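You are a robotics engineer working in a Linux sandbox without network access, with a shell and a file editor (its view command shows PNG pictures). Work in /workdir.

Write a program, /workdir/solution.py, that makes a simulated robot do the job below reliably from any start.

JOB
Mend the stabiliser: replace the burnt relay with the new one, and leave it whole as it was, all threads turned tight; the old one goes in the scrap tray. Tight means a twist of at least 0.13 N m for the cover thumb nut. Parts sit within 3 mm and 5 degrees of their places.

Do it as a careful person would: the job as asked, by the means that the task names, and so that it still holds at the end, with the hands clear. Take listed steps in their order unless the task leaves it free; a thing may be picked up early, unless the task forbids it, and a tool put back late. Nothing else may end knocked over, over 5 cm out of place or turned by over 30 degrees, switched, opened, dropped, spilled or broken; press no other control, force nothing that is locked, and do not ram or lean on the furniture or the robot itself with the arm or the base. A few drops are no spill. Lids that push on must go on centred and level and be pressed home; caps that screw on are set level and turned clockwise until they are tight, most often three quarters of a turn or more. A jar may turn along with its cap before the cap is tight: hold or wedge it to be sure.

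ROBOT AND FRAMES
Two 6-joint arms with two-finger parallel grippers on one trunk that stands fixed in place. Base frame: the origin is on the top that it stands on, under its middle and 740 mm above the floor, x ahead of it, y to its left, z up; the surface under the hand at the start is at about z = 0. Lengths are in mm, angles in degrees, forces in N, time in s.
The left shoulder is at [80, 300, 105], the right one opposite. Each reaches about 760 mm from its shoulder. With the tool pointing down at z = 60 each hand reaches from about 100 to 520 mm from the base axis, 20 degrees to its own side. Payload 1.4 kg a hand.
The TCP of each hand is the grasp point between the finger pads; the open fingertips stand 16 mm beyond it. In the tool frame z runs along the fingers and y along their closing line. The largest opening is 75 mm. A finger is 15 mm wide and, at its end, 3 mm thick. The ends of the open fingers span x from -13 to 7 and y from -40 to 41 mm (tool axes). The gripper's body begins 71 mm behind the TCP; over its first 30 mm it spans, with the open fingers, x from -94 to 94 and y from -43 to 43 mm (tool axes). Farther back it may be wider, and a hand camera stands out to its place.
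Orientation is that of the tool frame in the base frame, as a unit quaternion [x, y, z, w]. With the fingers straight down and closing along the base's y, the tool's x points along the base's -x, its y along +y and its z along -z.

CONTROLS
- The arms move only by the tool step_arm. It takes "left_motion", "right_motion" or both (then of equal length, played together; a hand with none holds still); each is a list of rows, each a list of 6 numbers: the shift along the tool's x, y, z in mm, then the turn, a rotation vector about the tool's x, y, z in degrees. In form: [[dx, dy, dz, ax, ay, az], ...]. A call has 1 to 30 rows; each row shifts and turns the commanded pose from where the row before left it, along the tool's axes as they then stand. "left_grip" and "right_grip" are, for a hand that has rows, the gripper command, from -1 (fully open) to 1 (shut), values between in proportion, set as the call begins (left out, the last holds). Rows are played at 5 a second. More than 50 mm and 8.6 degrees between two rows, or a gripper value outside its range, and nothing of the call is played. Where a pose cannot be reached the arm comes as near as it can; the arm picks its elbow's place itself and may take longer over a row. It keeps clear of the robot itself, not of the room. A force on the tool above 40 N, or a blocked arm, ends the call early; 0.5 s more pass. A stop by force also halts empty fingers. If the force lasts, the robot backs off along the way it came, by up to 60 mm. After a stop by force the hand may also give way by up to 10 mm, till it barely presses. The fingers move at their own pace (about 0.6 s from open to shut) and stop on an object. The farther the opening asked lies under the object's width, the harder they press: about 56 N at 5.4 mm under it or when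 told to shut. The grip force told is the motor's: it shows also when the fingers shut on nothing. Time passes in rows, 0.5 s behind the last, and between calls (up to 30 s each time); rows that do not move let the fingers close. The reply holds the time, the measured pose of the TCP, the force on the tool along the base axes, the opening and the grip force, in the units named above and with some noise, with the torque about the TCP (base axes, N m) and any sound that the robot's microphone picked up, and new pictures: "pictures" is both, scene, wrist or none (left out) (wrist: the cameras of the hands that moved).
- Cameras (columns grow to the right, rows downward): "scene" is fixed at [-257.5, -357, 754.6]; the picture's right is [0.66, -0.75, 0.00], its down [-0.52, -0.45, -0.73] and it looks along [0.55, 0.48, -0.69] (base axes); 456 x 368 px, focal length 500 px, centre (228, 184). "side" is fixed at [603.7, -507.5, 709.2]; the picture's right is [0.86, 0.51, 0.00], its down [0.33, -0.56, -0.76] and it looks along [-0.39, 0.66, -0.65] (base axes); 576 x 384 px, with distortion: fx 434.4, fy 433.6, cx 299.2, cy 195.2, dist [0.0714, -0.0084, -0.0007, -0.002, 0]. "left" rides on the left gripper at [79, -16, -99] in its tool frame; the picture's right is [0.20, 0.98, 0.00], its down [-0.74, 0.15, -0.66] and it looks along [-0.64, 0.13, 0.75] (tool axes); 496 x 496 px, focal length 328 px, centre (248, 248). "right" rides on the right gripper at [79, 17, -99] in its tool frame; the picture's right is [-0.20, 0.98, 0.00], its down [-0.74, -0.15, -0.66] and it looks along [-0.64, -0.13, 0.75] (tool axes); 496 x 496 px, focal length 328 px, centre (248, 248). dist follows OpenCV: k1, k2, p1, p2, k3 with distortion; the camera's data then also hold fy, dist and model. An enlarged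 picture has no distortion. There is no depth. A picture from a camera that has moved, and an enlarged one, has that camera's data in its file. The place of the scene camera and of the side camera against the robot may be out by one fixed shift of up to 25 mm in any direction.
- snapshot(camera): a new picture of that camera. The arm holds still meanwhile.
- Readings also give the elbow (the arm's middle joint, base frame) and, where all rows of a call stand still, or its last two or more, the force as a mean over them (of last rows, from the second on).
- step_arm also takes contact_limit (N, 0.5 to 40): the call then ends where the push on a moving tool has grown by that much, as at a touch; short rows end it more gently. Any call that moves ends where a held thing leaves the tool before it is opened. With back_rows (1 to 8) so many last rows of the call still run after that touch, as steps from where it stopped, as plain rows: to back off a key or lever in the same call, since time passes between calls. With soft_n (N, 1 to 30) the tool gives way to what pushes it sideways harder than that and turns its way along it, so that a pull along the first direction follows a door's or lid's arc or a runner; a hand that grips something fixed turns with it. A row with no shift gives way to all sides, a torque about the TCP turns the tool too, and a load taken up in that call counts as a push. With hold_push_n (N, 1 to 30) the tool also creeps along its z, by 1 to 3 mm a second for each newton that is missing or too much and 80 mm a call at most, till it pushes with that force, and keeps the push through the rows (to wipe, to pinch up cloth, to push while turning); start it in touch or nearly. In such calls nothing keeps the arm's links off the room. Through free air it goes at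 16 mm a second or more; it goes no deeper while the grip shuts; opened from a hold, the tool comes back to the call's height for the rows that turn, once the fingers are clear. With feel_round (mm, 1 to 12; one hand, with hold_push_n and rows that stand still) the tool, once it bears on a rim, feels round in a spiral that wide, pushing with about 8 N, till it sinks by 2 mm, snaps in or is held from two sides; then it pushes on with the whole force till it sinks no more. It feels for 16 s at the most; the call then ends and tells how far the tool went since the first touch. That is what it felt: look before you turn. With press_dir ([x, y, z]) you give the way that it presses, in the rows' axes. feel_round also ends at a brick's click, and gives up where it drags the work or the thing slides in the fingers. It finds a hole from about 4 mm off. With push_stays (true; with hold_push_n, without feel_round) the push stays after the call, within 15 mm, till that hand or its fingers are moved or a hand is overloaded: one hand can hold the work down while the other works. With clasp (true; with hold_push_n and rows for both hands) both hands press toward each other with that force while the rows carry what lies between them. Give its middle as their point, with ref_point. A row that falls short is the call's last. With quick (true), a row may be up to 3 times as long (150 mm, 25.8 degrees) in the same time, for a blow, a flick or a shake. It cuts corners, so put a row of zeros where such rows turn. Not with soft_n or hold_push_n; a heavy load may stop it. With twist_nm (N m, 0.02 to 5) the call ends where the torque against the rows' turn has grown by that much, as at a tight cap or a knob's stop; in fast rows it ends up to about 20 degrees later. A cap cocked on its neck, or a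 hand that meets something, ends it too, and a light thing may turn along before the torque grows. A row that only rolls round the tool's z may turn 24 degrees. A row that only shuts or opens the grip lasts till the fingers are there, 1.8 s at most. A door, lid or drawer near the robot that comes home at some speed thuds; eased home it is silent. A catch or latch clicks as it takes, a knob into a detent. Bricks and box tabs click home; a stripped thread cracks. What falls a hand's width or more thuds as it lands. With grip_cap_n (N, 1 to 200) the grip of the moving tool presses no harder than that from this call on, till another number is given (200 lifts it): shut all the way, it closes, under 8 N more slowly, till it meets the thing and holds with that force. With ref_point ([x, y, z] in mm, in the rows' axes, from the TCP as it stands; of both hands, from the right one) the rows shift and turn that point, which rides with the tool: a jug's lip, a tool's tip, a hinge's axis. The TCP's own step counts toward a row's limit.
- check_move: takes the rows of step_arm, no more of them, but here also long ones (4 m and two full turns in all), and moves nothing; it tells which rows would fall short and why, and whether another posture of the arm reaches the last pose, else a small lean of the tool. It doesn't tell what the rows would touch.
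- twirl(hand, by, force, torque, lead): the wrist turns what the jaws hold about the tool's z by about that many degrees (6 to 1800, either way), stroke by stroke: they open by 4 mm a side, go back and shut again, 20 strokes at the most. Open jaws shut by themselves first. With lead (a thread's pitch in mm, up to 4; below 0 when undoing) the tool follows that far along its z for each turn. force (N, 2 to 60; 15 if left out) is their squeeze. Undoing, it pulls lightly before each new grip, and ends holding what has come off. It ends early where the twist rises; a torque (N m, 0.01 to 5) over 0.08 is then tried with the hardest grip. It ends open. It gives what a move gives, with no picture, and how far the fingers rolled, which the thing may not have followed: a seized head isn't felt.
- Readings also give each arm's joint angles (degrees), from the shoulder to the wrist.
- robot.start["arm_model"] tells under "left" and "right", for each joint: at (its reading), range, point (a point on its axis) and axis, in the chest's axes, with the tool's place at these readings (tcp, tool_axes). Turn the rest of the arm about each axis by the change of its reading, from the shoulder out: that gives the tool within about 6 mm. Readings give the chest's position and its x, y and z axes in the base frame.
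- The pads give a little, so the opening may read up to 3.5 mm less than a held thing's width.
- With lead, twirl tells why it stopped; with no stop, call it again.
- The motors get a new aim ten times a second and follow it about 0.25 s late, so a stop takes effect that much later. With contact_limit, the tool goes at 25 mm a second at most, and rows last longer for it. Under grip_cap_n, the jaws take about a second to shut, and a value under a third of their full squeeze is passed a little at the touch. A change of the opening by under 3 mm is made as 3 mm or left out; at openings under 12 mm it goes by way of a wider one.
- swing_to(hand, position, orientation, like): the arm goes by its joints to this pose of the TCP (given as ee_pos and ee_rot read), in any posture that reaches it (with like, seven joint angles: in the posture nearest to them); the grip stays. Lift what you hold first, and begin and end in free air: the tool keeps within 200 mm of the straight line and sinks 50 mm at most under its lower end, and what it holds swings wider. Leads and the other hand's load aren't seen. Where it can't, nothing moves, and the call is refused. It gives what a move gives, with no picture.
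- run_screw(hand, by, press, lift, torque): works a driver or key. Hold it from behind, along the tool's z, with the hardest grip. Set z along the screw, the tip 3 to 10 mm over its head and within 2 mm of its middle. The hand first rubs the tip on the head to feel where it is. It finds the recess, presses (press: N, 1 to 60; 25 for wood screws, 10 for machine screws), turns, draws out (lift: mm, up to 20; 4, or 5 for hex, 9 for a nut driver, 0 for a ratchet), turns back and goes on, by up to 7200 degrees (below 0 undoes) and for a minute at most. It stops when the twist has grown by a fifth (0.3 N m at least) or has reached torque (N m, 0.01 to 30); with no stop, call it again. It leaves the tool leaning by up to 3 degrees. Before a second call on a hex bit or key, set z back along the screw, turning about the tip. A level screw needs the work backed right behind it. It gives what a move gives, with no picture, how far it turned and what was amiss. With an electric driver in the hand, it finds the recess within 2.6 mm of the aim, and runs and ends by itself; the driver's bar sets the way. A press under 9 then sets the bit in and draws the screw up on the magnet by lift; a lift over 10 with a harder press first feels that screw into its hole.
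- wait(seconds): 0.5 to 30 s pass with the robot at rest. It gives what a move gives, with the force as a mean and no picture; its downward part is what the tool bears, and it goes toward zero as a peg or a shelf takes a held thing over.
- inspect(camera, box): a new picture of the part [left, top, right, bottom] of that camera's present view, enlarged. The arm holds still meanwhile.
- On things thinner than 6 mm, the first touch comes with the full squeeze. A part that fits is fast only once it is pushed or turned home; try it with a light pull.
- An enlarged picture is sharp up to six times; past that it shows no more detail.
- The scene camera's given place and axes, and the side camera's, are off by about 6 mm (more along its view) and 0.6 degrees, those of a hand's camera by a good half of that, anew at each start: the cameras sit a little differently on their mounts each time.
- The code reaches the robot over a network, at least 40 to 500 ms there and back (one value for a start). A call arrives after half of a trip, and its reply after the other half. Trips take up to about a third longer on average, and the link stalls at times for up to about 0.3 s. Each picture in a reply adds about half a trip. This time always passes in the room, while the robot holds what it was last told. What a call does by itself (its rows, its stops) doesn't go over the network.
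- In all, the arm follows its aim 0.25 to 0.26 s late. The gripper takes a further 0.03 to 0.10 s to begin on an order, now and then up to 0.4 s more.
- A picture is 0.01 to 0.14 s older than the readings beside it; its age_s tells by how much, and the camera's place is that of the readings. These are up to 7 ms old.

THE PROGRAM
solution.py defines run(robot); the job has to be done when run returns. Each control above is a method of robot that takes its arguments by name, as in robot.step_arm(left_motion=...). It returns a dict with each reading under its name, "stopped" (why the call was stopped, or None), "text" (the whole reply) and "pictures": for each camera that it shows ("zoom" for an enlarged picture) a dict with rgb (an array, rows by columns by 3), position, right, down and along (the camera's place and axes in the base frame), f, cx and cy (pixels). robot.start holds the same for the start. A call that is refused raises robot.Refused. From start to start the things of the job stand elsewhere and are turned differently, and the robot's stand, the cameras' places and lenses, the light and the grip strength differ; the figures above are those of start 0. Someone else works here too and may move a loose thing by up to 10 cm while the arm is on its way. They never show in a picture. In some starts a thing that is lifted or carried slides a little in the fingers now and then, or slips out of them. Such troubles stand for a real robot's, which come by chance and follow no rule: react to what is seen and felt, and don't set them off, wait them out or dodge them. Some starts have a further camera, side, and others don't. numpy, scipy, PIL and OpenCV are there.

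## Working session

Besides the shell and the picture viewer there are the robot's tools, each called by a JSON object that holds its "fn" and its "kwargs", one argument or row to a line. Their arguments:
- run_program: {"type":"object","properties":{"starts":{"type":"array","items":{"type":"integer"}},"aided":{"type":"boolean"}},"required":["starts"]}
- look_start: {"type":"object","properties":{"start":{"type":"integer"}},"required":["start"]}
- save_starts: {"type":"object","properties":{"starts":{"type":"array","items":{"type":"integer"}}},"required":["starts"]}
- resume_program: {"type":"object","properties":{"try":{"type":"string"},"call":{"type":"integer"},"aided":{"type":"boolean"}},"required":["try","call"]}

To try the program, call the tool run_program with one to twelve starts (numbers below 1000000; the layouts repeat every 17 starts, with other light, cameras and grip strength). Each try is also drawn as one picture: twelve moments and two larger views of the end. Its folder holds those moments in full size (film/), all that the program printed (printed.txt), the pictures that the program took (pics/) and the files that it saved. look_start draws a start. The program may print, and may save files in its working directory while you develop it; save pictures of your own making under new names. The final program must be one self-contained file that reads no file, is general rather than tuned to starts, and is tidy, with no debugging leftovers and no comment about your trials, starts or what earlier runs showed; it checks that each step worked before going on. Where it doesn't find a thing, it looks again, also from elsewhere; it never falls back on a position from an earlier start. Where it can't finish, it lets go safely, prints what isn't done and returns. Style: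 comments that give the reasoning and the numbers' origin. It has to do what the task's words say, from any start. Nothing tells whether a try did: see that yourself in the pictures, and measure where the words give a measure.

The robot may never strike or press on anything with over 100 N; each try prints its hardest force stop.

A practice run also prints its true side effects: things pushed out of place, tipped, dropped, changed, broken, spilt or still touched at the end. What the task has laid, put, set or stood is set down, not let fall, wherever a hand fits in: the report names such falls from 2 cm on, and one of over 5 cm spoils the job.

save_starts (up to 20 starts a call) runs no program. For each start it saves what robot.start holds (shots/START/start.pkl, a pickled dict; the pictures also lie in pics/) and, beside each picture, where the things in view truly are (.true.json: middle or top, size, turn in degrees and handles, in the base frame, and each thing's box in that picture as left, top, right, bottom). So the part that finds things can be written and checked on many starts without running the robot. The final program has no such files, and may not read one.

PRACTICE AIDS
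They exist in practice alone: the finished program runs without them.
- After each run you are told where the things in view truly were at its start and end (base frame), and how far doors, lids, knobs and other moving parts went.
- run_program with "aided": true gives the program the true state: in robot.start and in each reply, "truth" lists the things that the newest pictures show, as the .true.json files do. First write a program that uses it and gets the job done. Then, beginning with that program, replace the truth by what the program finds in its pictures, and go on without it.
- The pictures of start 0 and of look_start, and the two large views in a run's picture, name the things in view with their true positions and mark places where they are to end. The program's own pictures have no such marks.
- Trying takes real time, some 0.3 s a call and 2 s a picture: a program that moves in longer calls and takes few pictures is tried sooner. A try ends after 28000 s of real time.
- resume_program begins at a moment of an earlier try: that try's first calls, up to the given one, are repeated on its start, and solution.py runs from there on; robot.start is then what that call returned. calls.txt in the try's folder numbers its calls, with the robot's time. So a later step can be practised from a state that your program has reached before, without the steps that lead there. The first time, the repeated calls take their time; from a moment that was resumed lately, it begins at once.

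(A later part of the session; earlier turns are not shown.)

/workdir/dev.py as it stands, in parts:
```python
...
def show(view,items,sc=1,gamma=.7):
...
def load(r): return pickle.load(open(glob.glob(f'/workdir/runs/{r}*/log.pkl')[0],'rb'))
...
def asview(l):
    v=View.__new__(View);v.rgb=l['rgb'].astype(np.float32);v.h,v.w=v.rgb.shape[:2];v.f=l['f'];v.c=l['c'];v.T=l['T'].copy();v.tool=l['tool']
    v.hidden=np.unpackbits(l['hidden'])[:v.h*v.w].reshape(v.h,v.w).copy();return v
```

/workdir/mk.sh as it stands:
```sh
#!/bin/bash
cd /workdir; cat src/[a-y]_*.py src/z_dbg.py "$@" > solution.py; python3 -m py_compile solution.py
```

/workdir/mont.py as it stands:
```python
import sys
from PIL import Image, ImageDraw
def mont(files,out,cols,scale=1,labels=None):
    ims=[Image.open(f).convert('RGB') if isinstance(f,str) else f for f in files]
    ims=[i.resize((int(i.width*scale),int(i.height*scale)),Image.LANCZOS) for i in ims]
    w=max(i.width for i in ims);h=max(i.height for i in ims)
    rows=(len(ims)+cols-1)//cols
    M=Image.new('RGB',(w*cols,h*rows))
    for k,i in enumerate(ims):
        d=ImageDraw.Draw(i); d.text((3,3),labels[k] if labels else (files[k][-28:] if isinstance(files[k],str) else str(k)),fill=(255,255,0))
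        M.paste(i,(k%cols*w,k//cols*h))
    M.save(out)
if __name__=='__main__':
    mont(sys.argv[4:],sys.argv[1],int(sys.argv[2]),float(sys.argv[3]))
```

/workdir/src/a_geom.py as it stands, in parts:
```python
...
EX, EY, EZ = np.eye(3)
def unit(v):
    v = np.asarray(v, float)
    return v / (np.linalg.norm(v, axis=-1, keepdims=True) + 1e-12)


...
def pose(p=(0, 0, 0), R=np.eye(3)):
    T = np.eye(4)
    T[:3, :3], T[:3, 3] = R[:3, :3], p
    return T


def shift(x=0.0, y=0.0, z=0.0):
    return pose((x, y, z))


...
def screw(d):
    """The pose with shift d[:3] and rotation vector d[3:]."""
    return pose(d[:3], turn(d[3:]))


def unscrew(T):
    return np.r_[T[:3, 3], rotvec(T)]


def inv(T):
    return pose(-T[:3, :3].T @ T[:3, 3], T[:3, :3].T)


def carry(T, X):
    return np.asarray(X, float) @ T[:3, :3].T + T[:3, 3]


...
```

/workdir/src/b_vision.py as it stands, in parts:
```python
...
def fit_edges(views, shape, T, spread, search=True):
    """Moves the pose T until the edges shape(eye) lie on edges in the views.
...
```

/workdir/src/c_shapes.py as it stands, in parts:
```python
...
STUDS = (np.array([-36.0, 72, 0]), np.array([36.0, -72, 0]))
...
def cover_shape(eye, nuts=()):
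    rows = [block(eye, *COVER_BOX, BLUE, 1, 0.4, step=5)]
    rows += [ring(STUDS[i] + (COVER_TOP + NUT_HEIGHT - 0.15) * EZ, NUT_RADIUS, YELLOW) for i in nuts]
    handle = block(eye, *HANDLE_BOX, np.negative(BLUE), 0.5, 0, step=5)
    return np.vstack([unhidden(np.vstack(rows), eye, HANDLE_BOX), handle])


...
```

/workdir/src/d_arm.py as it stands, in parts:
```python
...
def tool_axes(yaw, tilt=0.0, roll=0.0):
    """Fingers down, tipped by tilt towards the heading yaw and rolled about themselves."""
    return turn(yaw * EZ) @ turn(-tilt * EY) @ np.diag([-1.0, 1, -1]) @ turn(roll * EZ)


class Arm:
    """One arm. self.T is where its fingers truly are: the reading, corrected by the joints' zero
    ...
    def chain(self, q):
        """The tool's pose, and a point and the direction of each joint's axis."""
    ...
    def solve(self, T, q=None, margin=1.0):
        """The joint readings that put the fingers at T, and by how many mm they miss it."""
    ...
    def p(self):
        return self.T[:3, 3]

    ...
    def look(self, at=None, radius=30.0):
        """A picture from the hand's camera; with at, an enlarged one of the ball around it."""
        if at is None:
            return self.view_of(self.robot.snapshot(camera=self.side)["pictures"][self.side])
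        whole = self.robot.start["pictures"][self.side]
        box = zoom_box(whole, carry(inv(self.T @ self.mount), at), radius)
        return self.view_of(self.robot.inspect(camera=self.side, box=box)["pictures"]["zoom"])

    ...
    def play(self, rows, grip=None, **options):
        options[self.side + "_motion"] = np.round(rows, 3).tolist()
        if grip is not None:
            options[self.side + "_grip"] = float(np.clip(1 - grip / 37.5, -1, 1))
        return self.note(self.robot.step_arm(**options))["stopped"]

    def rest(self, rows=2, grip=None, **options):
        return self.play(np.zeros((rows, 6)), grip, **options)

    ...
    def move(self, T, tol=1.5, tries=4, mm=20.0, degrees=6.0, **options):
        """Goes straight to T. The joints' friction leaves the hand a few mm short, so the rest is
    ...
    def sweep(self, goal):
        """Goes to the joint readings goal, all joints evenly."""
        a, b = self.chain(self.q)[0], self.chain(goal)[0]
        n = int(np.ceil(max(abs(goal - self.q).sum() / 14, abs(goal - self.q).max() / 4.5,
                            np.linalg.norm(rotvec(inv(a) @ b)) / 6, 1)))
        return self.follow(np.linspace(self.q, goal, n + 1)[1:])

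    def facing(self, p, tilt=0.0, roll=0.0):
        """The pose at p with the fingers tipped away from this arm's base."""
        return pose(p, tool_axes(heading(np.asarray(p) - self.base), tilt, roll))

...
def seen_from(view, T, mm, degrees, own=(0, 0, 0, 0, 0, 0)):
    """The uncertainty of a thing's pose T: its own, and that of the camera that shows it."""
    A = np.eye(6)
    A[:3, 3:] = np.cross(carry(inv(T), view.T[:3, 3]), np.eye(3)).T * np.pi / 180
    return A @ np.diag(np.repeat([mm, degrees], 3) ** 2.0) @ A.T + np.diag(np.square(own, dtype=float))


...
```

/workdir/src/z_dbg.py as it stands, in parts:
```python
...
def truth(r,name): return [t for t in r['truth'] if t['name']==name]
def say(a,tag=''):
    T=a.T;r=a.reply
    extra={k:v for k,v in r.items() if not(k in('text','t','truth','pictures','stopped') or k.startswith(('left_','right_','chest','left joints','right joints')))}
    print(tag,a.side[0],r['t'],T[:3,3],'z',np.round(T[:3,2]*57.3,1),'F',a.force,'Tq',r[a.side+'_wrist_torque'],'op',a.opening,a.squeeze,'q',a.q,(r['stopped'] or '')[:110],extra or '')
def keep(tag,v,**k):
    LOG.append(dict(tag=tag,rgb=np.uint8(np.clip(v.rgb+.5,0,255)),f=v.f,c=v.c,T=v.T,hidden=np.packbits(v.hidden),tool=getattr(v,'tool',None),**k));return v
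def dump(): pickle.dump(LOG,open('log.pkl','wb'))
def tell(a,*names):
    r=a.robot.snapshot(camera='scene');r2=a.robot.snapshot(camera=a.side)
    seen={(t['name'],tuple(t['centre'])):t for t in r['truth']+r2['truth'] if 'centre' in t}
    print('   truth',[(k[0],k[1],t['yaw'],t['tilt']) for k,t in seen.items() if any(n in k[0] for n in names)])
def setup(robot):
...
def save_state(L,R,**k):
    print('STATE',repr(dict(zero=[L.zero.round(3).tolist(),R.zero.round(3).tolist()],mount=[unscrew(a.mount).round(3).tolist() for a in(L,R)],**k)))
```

```bash
cd /workdir; cat > x/e3.py <<'E'
def roll_to(a,c,r0,r1,z0,z1,closed=False,**k):
    n=int(np.ceil(abs(r1-r0)/8));q=a.q;P=[]
    for t in np.arange(1,n+1)/n:
        q=a.solve(a.facing(c+(z0+t*(z1-z0))*EZ,0,r0+t*(r1-r0)),q)[0];P.append(q)
    q0=a.solve(a.facing(c+z0*EZ,0,r0),a.q)[0]
    poses=[a.chain(q)[0] for q in [q0]+P]
    if closed: poses[0]=pose(a.read[:3,3],poses[0])
    return a.play([unscrew(inv(x)@y) for x,y in zip(poses,poses[1:])],**k)
def run(robot):
  try:
    L,R,S=setup(robot)
    save_state(L,R,S=unscrew(S).round(2).tolist())
    a=L;c=carry(S,STUDS[0])
    a.sweep(a.solve(a.facing(c+200*EZ,15))[0])
    a.move(a.facing(c+165*EZ,2),grip=32)
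    for k in range(3):
        a.play([[0,0,0,0,0,-20]]*5);a.play([[0,0,0,0,0,20]]*5);say(a,'air')
    for k in range(3):
        a.rest(2,grip=0);a.rest(2,grip=32);say(a,'grip')
    for z in(165,141):
        a.move(a.facing(c+z*EZ,0),tol=.8,tries=6)
        v=a.look();f=fit_edges([v],closed_shape,S,seen_from(v,S,2,.5));keep('n',v,fit=f.T)
        c=carry(f.T,STUDS[0]+128*EZ)-128*EZ
    z=141;roll_to(a,c,0,115,z,z)
    for k in range(20):
        a.rest(2,grip=0,grip_cap_n=30)
        roll_to(a,c,115,-115,z,z+.64);z+=.64
        if k>5:
            z0=a.p[2];a.play([[0,0,-4,0,0,0]]*2);a.rest();dz=a.p[2]-z0;t=truth(robot.snapshot(camera='left'),'cover thumb nut');print(k,round(z,1),round(z0,1),round(dz,1),a.force,[(x['centre'],x['yaw']) for x in t if x['centre'][1]>0])
            if dz>3.5:break
            a.play([[0,0,4,0,0,0]]*2)
        a.rest(2,grip=32);
        roll_to(a,c,-115,115,z,z,True)
    a.move(shift(0,0,8)@a.T,tries=1);say(a)
    a.move(a.facing(c+168*EZ,0));say(a)
    keep('held',a.look());keep('heldz',a.look(a.p-15*EZ,35))
  finally: dump()
E
./mk.sh x/e3.py
```

```text
(no output)
```

{"fn": "run_program", "kwargs": {
  "starts": [0],
  "aided": true
}}

```text
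start 0: the program ran to its end; ended at 287 s after 114 calls; force stops 0; side effects: wj cover nut is still touched; picture: runs/008_start0/film.png
truly, at the start (base frame, mm): stabiliser cover middle [253.0, 10.0, 99.0], turned -90.0 degrees; new relay middle [359.0, 175.0, 18.0], turned 20.0 degrees; cover thumb nut middle [289.0, -62.0, 129.0], turned -90.0 degrees; cover thumb nut middle [217.0, 82.0, 129.0], turned -90.0 degrees; scrap top [238.0, -220.0, 4.0], turned -90.0 degrees; scrap tray middle [238.0, -220.0, 13.0], turned -90.0 degrees; relay holder middle [223.0, 210.0, 10.0], turned -90.0 degrees; leaflet middle [547.0, 65.0, 133.0], turned -99.0 degrees; voltage stabiliser middle [253.0, 10.0, 67.0], turned -90.0 degrees
truly, at the end (base frame, mm): stabiliser cover middle [253.0, 10.0, 99.0], turned -90.0 degrees; new relay middle [359.0, 175.0, 18.0], turned 20.0 degrees; cover thumb nut middle [289.0, -62.0, 129.0], turned -90.0 degrees; cover thumb nut middle [214.0, 84.0, 155.0], turned -122.0 degrees; scrap top [238.0, -220.0, 4.0], turned -90.0 degrees; voltage stabiliser middle [253.0, 10.0, 67.0], turned -90.0 degrees; relay holder middle [223.0, 210.0, 10.0], turned -90.0 degrees; scrap tray middle [238.0, -220.0, 13.0], turned -90.0 degrees; leaflet middle [547.0, 65.0, 133.0], turned -99.0 degrees
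left 1.0 [ 0.9  1.1 -5.1 -0.1  0.3  0. ]
right 0.978494623655914 [-3.3  3.8  3.1  0.3  0.1 -0.2]
[249.1   8.7   0.    0.    0.   -0.6] [0.4 0.4 0.2 0.8 1.1 0.7] [-1.2  0.5  0.3  1.7 -0.3 -4.5] [np.float64(0.94), np.float64(0.92), np.float64(0.9), np.float64(0.86), np.float64(0.93), np.float64(0.94), np.float64(0.96), np.float64(0.88)]
STATE {'zero': [[0.405, 0.433, 0.232, 0.784, 1.112, 0.71], [-1.172, 0.537, 0.327, 1.655, -0.269, -4.548]], 'mount': [[78.949, -13.65, -103.659, -34.206, -27.736, 74.874], [75.273, 19.608, -96.677, -29.225, -36.47, 96.608]], 'S': [249.11, 8.75, 0.0, 0.0, 0.0, -0.58]}
air l 67.9 [214.5  82.  164.8] z [  1.1  -1.2 -57.3] F [ 0.6  0.7 -0.6] Tq [0.02, 0.0, 0.06] op 32.3 0.1 q [54.1  7.2 86.9 82.8 89.1 -0.7]  
air l 71.9 [215.   81.7 164.9] z [  1.1  -1.2 -57.3] F [-1.1  1.6 -1.6] Tq [-0.01, 0.02, 0.04] op 32.3 0.0 q [54.   7.3 86.7 82.9 89.  -0.6]  
air l 75.7 [214.8  81.5 164.8] z [  1.1  -1.2 -57.3] F [-0.3  0.4 -1. ] Tq [0.01, 0.01, 0.07] op 32.3 0.0 q [54.1  7.4 86.7 82.8 89.1 -0.5]  
grip l 79.0 [214.7  81.4 164.8] z [  1.2  -1.2 -57.3] F [-0.6  1.7 -1.2] Tq [-0.01, 0.01, 0.05] op 32.0 0.1 q [54.2  7.4 86.7 82.8 89.2 -0.8]  
grip l 82.8 [215.   81.4 164.9] z [  1.2  -1.2 -57.3] F [-0.9  0.9 -0.7] Tq [0.01, -0.01, 0.03] op 32.0 0.0 q [54.2  7.4 86.6 82.8 89.2 -1. ]  
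grip l 85.9 [214.9  81.3 164.9] z [  1.3  -1.3 -57.3] F [-0.9  1.3 -0.9] Tq [-0.02, 0.0, 0.02] op 32.0 0.1 q [54.2  7.4 86.6 82.8 89.2 -1. ]  
6 145.5 145.4 0.0 [ 1.4  3.  -7.6] [([217.0, 82.0, 133.0], 39.0)]
7 146.1 145.3 0.2 [ 1.   2.7 -7.3] [([217.0, 82.0, 133.0], -97.0)]
8 146.8 146.5 0.2 [-0.3  1.9 -7.2] [([217.0, 82.0, 134.0], 128.0)]
9 147.4 148.0 3.5 [ 0.9  1.4 -2.6] [([216.0, 82.0, 138.0], -7.0)]
 l 276.7 [210.9  82.  160.1] z [  0.4   0.  -57.3] F [ 2.5  0.8 -0.6] Tq [0.01, -0.12, -0.03] op 19.5 27.7 q [ 46.   -5.3 101.   82.6  89.2 105. ]  
 l 285.1 [211.2  80.1 168.2] z [ -0.2   0.  -57.3] F [1.  0.4 1. ] Tq [-0.03, 0.01, -0.02] op 19.5 27.8 q [54.7  8.9 84.5 85.3 88.7 -1.1]
```

```bash
cd /workdir; tail -n +4 runs/008*/printed.txt | cut -c1-300 | head -8;  python3 - <<'E'
from dev import *
L=load('008')
mont([show(asview(l),[(closed_shape,l['fit'])] if 'fit' in l else []) for l in L[-2:]],'v/a.png',2,1)
E
```

```text
STATE {'zero': [[0.405, 0.433, 0.232, 0.784, 1.112, 0.71], [-1.172, 0.537, 0.327, 1.655, -0.269, -4.548]], 'mount': [[78.949, -13.65, -103.659, -34.206, -27.736, 74.874], [75.273, 19.608, -96.677, -29.225, -36.47, 96.608]], 'S': [249.11, 8.75, 0.0, 0.0, 0.0, -0.58]}
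air l 67.9 [214.5  82.  164.8] z [  1.1  -1.2 -57.3] F [ 0.6  0.7 -0.6] Tq [0.02, 0.0, 0.06] op 32.3 0.1 q [54.1  7.2 86.9 82.8 89.1 -0.7]  
air l 71.9 [215.   81.7 164.9] z [  1.1  -1.2 -57.3] F [-1.1  1.6 -1.6] Tq [-0.01, 0.02, 0.04] op 32.3 0.0 q [54.   7.3 86.7 82.9 89.  -0.6]  
air l 75.7 [214.8  81.5 164.8] z [  1.1  -1.2 -57.3] F [-0.3  0.4 -1. ] Tq [0.01, 0.01, 0.07] op 32.3 0.0 q [54.1  7.4 86.7 82.8 89.1 -0.5]  
grip l 79.0 [214.7  81.4 164.8] z [  1.2  -1.2 -57.3] F [-0.6  1.7 -1.2] Tq [-0.01, 0.01, 0.05] op 32.0 0.1 q [54.2  7.4 86.7 82.8 89.2 -0.8]  
grip l 82.8 [215.   81.4 164.9] z [  1.2  -1.2 -57.3] F [-0.9  0.9 -0.7] Tq [0.01, -0.01, 0.03] op 32.0 0.0 q [54.2  7.4 86.6 82.8 89.2 -1. ]  
grip l 85.9 [214.9  81.3 164.9] z [  1.3  -1.3 -57.3] F [-0.9  1.3 -0.9] Tq [-0.02, 0.0, 0.02] op 32.0 0.1 q [54.2  7.4 86.6 82.8 89.2 -1. ]  
6 145.5 145.4 0.0 [ 1.4  3.  -7.6] [([217.0, 82.0, 133.0], 39.0)]
```

View /workdir/v/a.png

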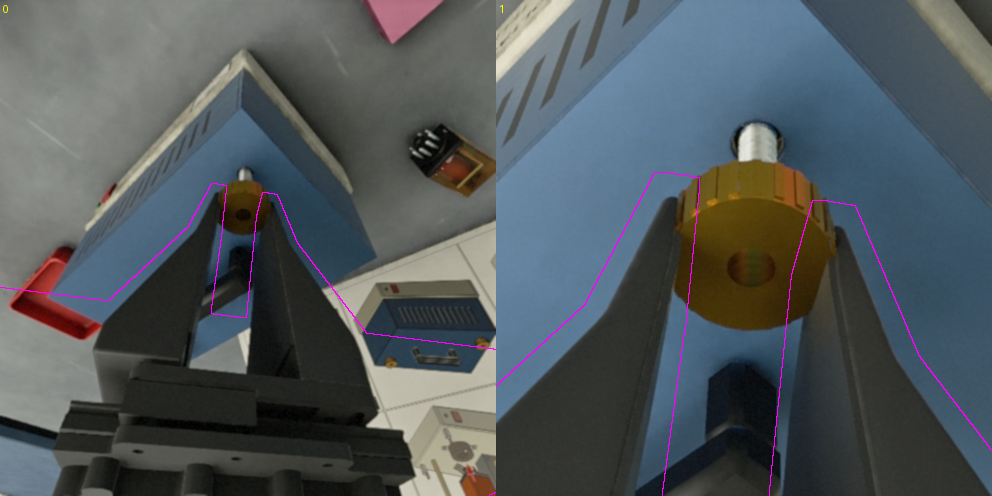

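```bash
cd /workdir; cat > x/common.py <<'E'
def roll_to(a,c,r0,r1,z0,z1,closed=False,deg=8,**k):
    n=int(np.ceil(abs(r1-r0)/deg));q=a.q;P=[]
    for t in np.arange(1,n+1)/n:
        q=a.solve(a.facing(c+(z0+t*(z1-z0))*EZ,0,r0+t*(r1-r0)),q)[0];P.append(q)
    q0=a.solve(a.facing(c+z0*EZ,0,r0),a.q)[0]
    poses=[a.chain(q)[0] for q in [q0]+P]
    if closed: poses[0]=pose(a.read[:3,3],poses[0])
    return a.play([unscrew(inv(x)@y) for x,y in zip(poses,poses[1:])],**k)
def park(a): a.sweep(a.solve(a.facing(a.base+[200,0,220],20))[0])
def undo(a,S,i,left,spot):
    c=carry(S,STUDS[i]);shape=lambda e:cover_shape(e,left)
    a.sweep(a.solve(a.facing(c+200*EZ,18))[0])
    a.move(a.facing(c+165*EZ,6),grip=32)
    for z,t in((165,6),(141,0)):
        a.move(a.facing(c+z*EZ,t),tol=.8,tries=6)
        v=a.look();f=fit_edges([v],shape,S,seen_from(v,S,2,.5));keep('n',v,fit=f.T)
        c=carry(f.T,STUDS[i]+128*EZ)-128*EZ
    say(a,'at nut')
    z=141;roll_to(a,c,0,115,z,z)
    for k in range(20):
        a.rest(2,grip=0,grip_cap_n=30)
        roll_to(a,c,115,-115,z,z+.64);z+=.64
        if k>7:
            z0=a.p[2];a.play([[0,0,-5,0,0,0]]*2);dz=a.p[2]-z0;print(k,round(z,1),round(z0,1),round(dz,1),a.force)
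            if dz>3:break
            a.play([[0,0,5,0,0,0]]*2)
        a.rest(2,grip=32);
        roll_to(a,c,-115,115,z,z,True)
    a.move(shift(0,0,8)@a.T,tries=1);say(a)
    a.sweep(a.solve(a.facing(c+200*EZ,18))[0])
    a.sweep(a.solve(a.facing(spot+200*EZ,18))[0])
    a.sweep(a.solve(a.facing(spot+50*EZ,0))[0]);a.move(a.facing(spot+30*EZ,0))
    a.move(a.facing(spot+8*EZ,0),tries=1,mm=2,contact_limit=4);say(a,'down')
    a.rest(2,grip=34);a.move(a.facing(spot+70*EZ,0),tries=1);keep('nut',a.look());tell(a,'nut')
    park(a)
def restore(robot,st):
    L,R=Arm(robot,'left'),Arm(robot,'right')
    for a,z,m in zip((L,R),st['zero'],st['mount']):a.zero=np.array(z);a.mount=screw(np.array(m))
    return L,R,screw(np.array(st['S']))
E
cat > x/e4.py <<'E'
def run(robot):
  try:
    L,R,S=setup(robot)
    save_state(L,R,S=unscrew(S).round(2).tolist())
    undo(L,S,0,(0,1),np.array([270,370,0.]))
    undo(R,S,1,(1,),np.array([370,-260,0.]))
    a=R
    G=pose([0,0,155],tool_axes(90,30))
    a.sweep(a.solve(S@G@shift(0,0,-60))[0]);a.rest(1,grip=36)
    v=a.look();f=fit_edges([v],cover_shape,S,seen_from(v,S,2,.5));keep('c',v,fit=f.T);print(f.quality,unscrew(f.T))
    a.move(S@G@shift(0,0,-20));v=a.look();f=fit_edges([v],cover_shape,S,seen_from(v,S,2,.5));keep('c',v,fit=f.T);print(f.quality,unscrew(f.T))
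    G=pose([0,4,146],tool_axes(90,30))
    a.move(f.T@G,tol=1);say(a,'at handle');a.rest(3,grip=0,grip_cap_n=200);say(a,'shut');T0=a.T
    for z in(5,10,15,20,30,60,105):
        a.move(shift(0,0,z)@T0,tries=2,mm=8);say(a,z)
    tell(a,'cover');keep('c',a.look())
    q=a.q.copy();q[0]=-48;a.sweep(q);say(a)
    T=a.T;T[:3,3]=a.base+unit((T[:3,3]-a.base)*[1,1,0])*290+125*EZ
    a.move(T);say(a);tell(a,'cover')
    a.move(shift(0,0,-35)@T,tries=1,mm=3,contact_limit=6);say(a,'down')
    a.rest(3,grip=40);a.move(a.T@shift(0,0,-60),tries=1);tell(a,'cover');park(a)
    for a in(R,L):
        d=S[:3,3]-a.base;r=np.linalg.norm(d);a.rest(1,grip=75)
        for back,z,tilt,roll in((110,200,15,0),(50,180,12,0),(0,190,20,-30*a.mirror)):
            a.sweep(a.solve(a.facing(a.base+unit(d)*(r-back)+z*EZ,tilt,roll))[0]);a.rest(1)
            keep('in',a.look());keep('inz',a.look(carry(S,[-10,-40,75]),60))
        tell(a,'relay','volt')
        park(a)
  finally: dump()
E
./mk.sh x/common.py x/e4.py
```

```text
(no output)
```

{"fn": "run_program", "kwargs": {
  "starts": [0],
  "aided": true
}}

```text
start 0: the program ran to its end; ended at 592 s after 245 calls; force stops 0; side effects: none; picture: runs/009_start0/film.png
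truly, at the start (base frame, mm): stabiliser cover middle [253.0, 10.0, 99.0], turned -90.0 degrees; new relay middle [359.0, 175.0, 18.0], turned 20.0 degrees; cover thumb nut middle [289.0, -62.0, 129.0], turned -90.0 degrees; cover thumb nut middle [217.0, 82.0, 129.0], turned -90.0 degrees; scrap top [238.0, -220.0, 4.0], turned -90.0 degrees; scrap tray middle [238.0, -220.0, 13.0], turned -90.0 degrees; relay holder middle [223.0, 210.0, 10.0], turned -90.0 degrees; leaflet middle [547.0, 65.0, 133.0], turned -99.0 degrees; voltage stabiliser middle [253.0, 10.0, 67.0], turned -90.0 degrees
truly, at the end (base frame, mm): stabiliser cover middle [282.0, -491.0, 53.0], turned 166.0 degrees; new relay middle [359.0, 175.0, 18.0], turned 20.0 degrees; cover thumb nut middle [385.0, -254.0, 7.0], turned -149.0 degrees; cover thumb nut middle [278.0, 371.0, 7.0], turned -47.0 degrees; burnt relay middle [241.0, -36.0, 81.0], turned -90.0 degrees; scrap top [238.0, -220.0, 4.0], turned -90.0 degrees; scrap tray middle [238.0, -220.0, 13.0], turned -90.0 degrees; relay holder middle [223.0, 210.0, 10.0], turned -90.0 degrees; voltage stabiliser middle [253.0, 10.0, 67.0], turned -90.0 degrees; leaflet middle [553.0, 62.0, 133.0], turned -98.0 degrees
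.23, -0.03, 0.03] op 13.9 55.8 q [ 55.8   5.3  93.5  54.   73.7 -26.3]  
15 r 517.8 [247.5  11.9 157.2] z [ -0.   28.2 -49.9] F [ 0.5  1.3 -5.1] Tq [0.16, -0.06, 0.0] op 13.9 56.2 q [ 55.8   5.2  92.3  55.1  73.7 -26.3]  
20 r 518.9 [246.4  10.9 163.3] z [  0.1  28.4 -49.8] F [ 0.3  1.7 -6.7] Tq [0.18, -0.11, 0.03] op 13.9 56.0 q [ 55.8   4.9  91.4  56.1  73.8 -26.3]  
30 r 521.5 [246.4   9.  175.9] z [  0.2  28.3 -49.8] F [-1.3 -1.6 -5.5] Tq [-0.02, 0.02, 0.01] op 13.9 56.4 q [ 55.6   5.   88.4  59.1  73.7 -26.3]  
60 r 524.3 [246.8  10.9 203.4] z [  0.2  28.4 -49.8] F [-2.5 -4.  -7.6] Tq [0.05, -0.06, -0.04] op 13.9 56.1 q [ 55.7   6.7  80.1  65.6  73.7 -26.1]  
105 r 526.5 [248.   11.2 249. ] z [  0.3  28.4 -49.7] F [ -5.3  -6.  -10.5] Tq [0.07, -0.06, -0.05] op 13.9 55.6 q [ 55.6  11.1  63.8  77.4  73.6 -26.2]  
   truth [('stabiliser cover', (253.0, 9.0, 204.0), -90.0, 0), ('cover thumb nut', (385.0, -254.0, 7.0), -149.0, 0), ('cover thumb nut', (278.0, 371.0, 7.0), -47.0, 0)]
 r 534.3 [ 320.5 -547.5  222.8] z [ 26.6  -2.6 -50.7] F [ 1.  -1.  -2.8] Tq [-0.05, -0.05, -0.02] op 13.9 55.8 q [-47.9  11.6  68.9  76.   71.7 -25.7]  
 r 537.6 [ 270.2 -499.9  123.9] z [ 26.5  -2.8 -50.7] F [ 2.6 -4.3 -0.3] Tq [0.05, -0.01, 0.02] op 13.9 56.1 q [-49.2  -7.5 111.8  52.4  71.3 -27. ]  
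   truth [('stabiliser cover', (276.0, -487.0, 78.0), 166.0, 5), ('cover thumb nut', (385.0, -254.0, 7.0), -149.0, 0), ('cover thumb nut', (278.0, 371.0, 7.0), -47.0, 0)]
down r 542.4 [ 274.1 -503.8  102.5] z [ 27.5  -4.  -50.1] F [ 0.4  0.2 -0.4] Tq [-0.12, -0.12, -0.05] op 13.9 56.3 q [-49.1  -7.6 117.2  45.4  71.3 -27. ] stopped in row 12 (right hand): the force on the tool changed by as much as was asked; the commanded pose now  {'stopped in row 12 (right hand)': "the force on the tool changed by as much as was asked; the commanded pose now lies on the row's line, as far along as the tool got"}
   truth [('stabiliser cover', (282.0, -491.0, 53.0), 166.0, 0), ('cover thumb nut', (385.0, -254.0, 7.0), -149.0, 0), ('cover thumb nut', (278.0, 371.0, 7.0), -47.0, 0)]
   truth [('new relay', (359.0, 175.0, 18.0), 20.0, 90), ('burnt relay', (241.0, -36.0, 81.0), -90.0, 0), ('voltage stabiliser', (253.0, 10.0, 67.0), -90.0, 0), ('relay holder', (223.0, 210.0, 10.0), -90.0, 0)]
   truth [('new relay', (359.0, 175.0, 18.0), 20.0, 90), ('burnt relay', (241.0, -36.0, 81.0), -90.0, 0), ('voltage stabiliser', (253.0, 10.0, 67.0), -90.0, 0), ('relay holder', (223.0, 210.0, 10.0), -90.0, 0)]
```

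```bash
cd /workdir; tail -n +4 runs/009*/printed.txt | cut -c1-300 | head -24;  python3 - <<'E'
from dev import *
L=load('009')
mont([show(asview(l),[]).rotate(180) for l in L[-12:]],'v/a.png',4,.9)
E
```

```text
STATE {'zero': [[0.483, 0.362, 0.277, 0.801, 1.114, 0.721], [-1.005, 0.471, 0.422, 1.644, -0.194, -4.318]], 'mount': [[78.951, -13.65, -103.658, -34.206, -27.736, 74.875], [75.285, 19.612, -96.676, -29.232, -36.474, 96.612]], 'S': [248.41, 8.78, 0.0, 0.0, 0.0, -0.65]}
at nut l 75.8 [211.9  80.3 139.1] z [ -0.2   0.1 -57.3] F [ 1.3 -0.8  0.3] Tq [0.04, 0.01, 0.02] op 32.3 0.0 q [54.6  8.3 91.8 78.6 88.9 -0.9]  
8 146.8 147.5 0.2 [-0.3  1.2 -9.2]
9 147.4 148.1 6.5 [-1.2  0.9 -2.5]
 l 248.7 [209.2  82.7 162.8] z [  0.8   0.1 -57.3] F [-0.6  2.5 -4.5] Tq [0.03, -0.11, -0.01] op 19.5 25.3 q [ 46.4  -5.8 100.8  83.1  89.6 105.6]  
down l 268.6 [275.8 371.7  18.1] z [  1.2   0.3 -57.3] F [2.8 0.4 0.4] Tq [-0.02, 0.04, 0.04] op 19.5 27.7 q [-19.3   3.8 125.   48.6  88.8  -0.9] stopped in row 11 (left hand): the force on the tool changed by as much as was asked; the commanded pose now l {'stopped in row 11 (left hand)': "the for
   truth [('cover thumb nut', (289.0, -62.0, 129.0), -90.0, 0), ('cover thumb nut', (278.0, 371.0, 7.0), -47.0, 0)]
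at nut r 295.9 [282.9 -64.5 138.8] z [ -0.2  -0.2 -57.3] F [ 1.2  0.6 -0.7] Tq [-0.02, 0.02, -0.04] op 32.3 0.1 q [47.3 21.6 74.7 81.5 90.2  3.9]  
8 146.8 145.3 0.1 [-0.7 -4.1 -9.6]
9 147.4 146.4 4.6 [-0.7 -2.5 -3. ]
 r 468.2 [281.8 -66.5 160.8] z [  0.5  -1.  -57.3] F [-1.1 -1.8 -2.1] Tq [0.06, -0.05, -0.04] op 19.8 27.4 q [  55.6    8.3   86.8   83.    91.1 -102.1]  
down r 486.5 [ 373.1 -260.2   17.4] z [  0.7  -0.1 -57.3] F [ 1.7 -0.2  1.5] Tq [-0.02, 0.01, 0.01] op 19.8 26.6 q [  8.1  22.2 101.7  52.9  90.3   3.8] stopped in row 11 (right hand): the force on the tool changed by as much as was asked; the commanded pose now  {'stopped in row 11 (right hand)': "
   truth [('cover thumb nut', (385.0, -254.0, 7.0), -149.0, 0), ('cover thumb nut', (278.0, 371.0, 7.0), -47.0, 0)]
0.8469387755102041 [247.5   9.3  -0.4   0.1   0.1  -0.6]
0.8662790697674418 [247.6   9.   -0.6   0.1   0.2  -0.7]
at handle r 508.9 [247.7  11.9 143.5] z [  0.2  28.4 -49.7] F [-1.1 -2.8 -2.3] Tq [-0.03, 0.04, 0.01] op 37.0 0.0 q [ 55.8   4.8  96.1  51.4  73.7 -26.3]  
shut r 510.7 [247.2  12.1 143.6] z [  0.1  28.5 -49.7] F [-1.6 -2.3 -0.4] Tq [0.15, -0.08, 0.04] op 13.9 55.6 q [ 55.8   4.8  96.1  51.5  73.6 -26.2]  
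5 r 513.0 [248.   11.9 145.6] z [ -0.2  27.9 -50. ] F [-3.5 -4.2 -6.2] Tq [0.17, -0.1, -0.06] op 13.9 55.8 q [ 55.7   5.4  94.8  52.8  73.6 -26.3]  
10 r 515.4 [246.7  12.2 151.6] z [ -0.2  28.1 -50. ] F [-1.3 -3.1 -9.2] Tq [0.23, -0.03, 0.03] op 13.9 55.8 q [ 55.8   5.3  93.5  54.   73.7 -26.3]  
15 r 517.8 [247.5  11.9 157.2] z [ -0.   28.2 -49.9] F [ 0.5  1.3 -5.1] Tq [0.16, -0.06, 0.0] op 13.9 56.2 q [ 55.8   5.2  92.3  55.1  73.7 -26.3]  
20 r 518.9 [246.4  10.9 163.3] z [  0.1  28.4 -49.8] F [ 0.3  1.7 -6.7] Tq [0.18, -0.11, 0.03] op 13.9 56.0 q [ 55.8   4.9  91.4  56.1  73.8 -26.3]  
30 r 521.5 [246.4   9.  175.9] z [  0.2  28.3 -49.8] F [-1.3 -1.6 -5.5] Tq [-0.02, 0.02, 0.01] op 13.9 56.4 q [ 55.6   5.   88.4  59.1  73.7 -26.3]  
60 r 524.3 [246.8  10.9 203.4] z [  0.2  28.4 -49.8] F [-2.5 -4.  -7.6] Tq [0.05, -0.06, -0.04] op 13.9 56.1 q [ 55.7   6.7  80.1  65.6  73.7 -26.1]  
105 r 526.5 [248.   11.2 249. ] z [  0.3  28.4 -49.7] F [ -5.3  -6.  -10.5] Tq [0.07, -0.06, -0.05] op 13.9 55.6 q [ 55.6  11.1  63.8  77.4  73.6 -26.2]  
```

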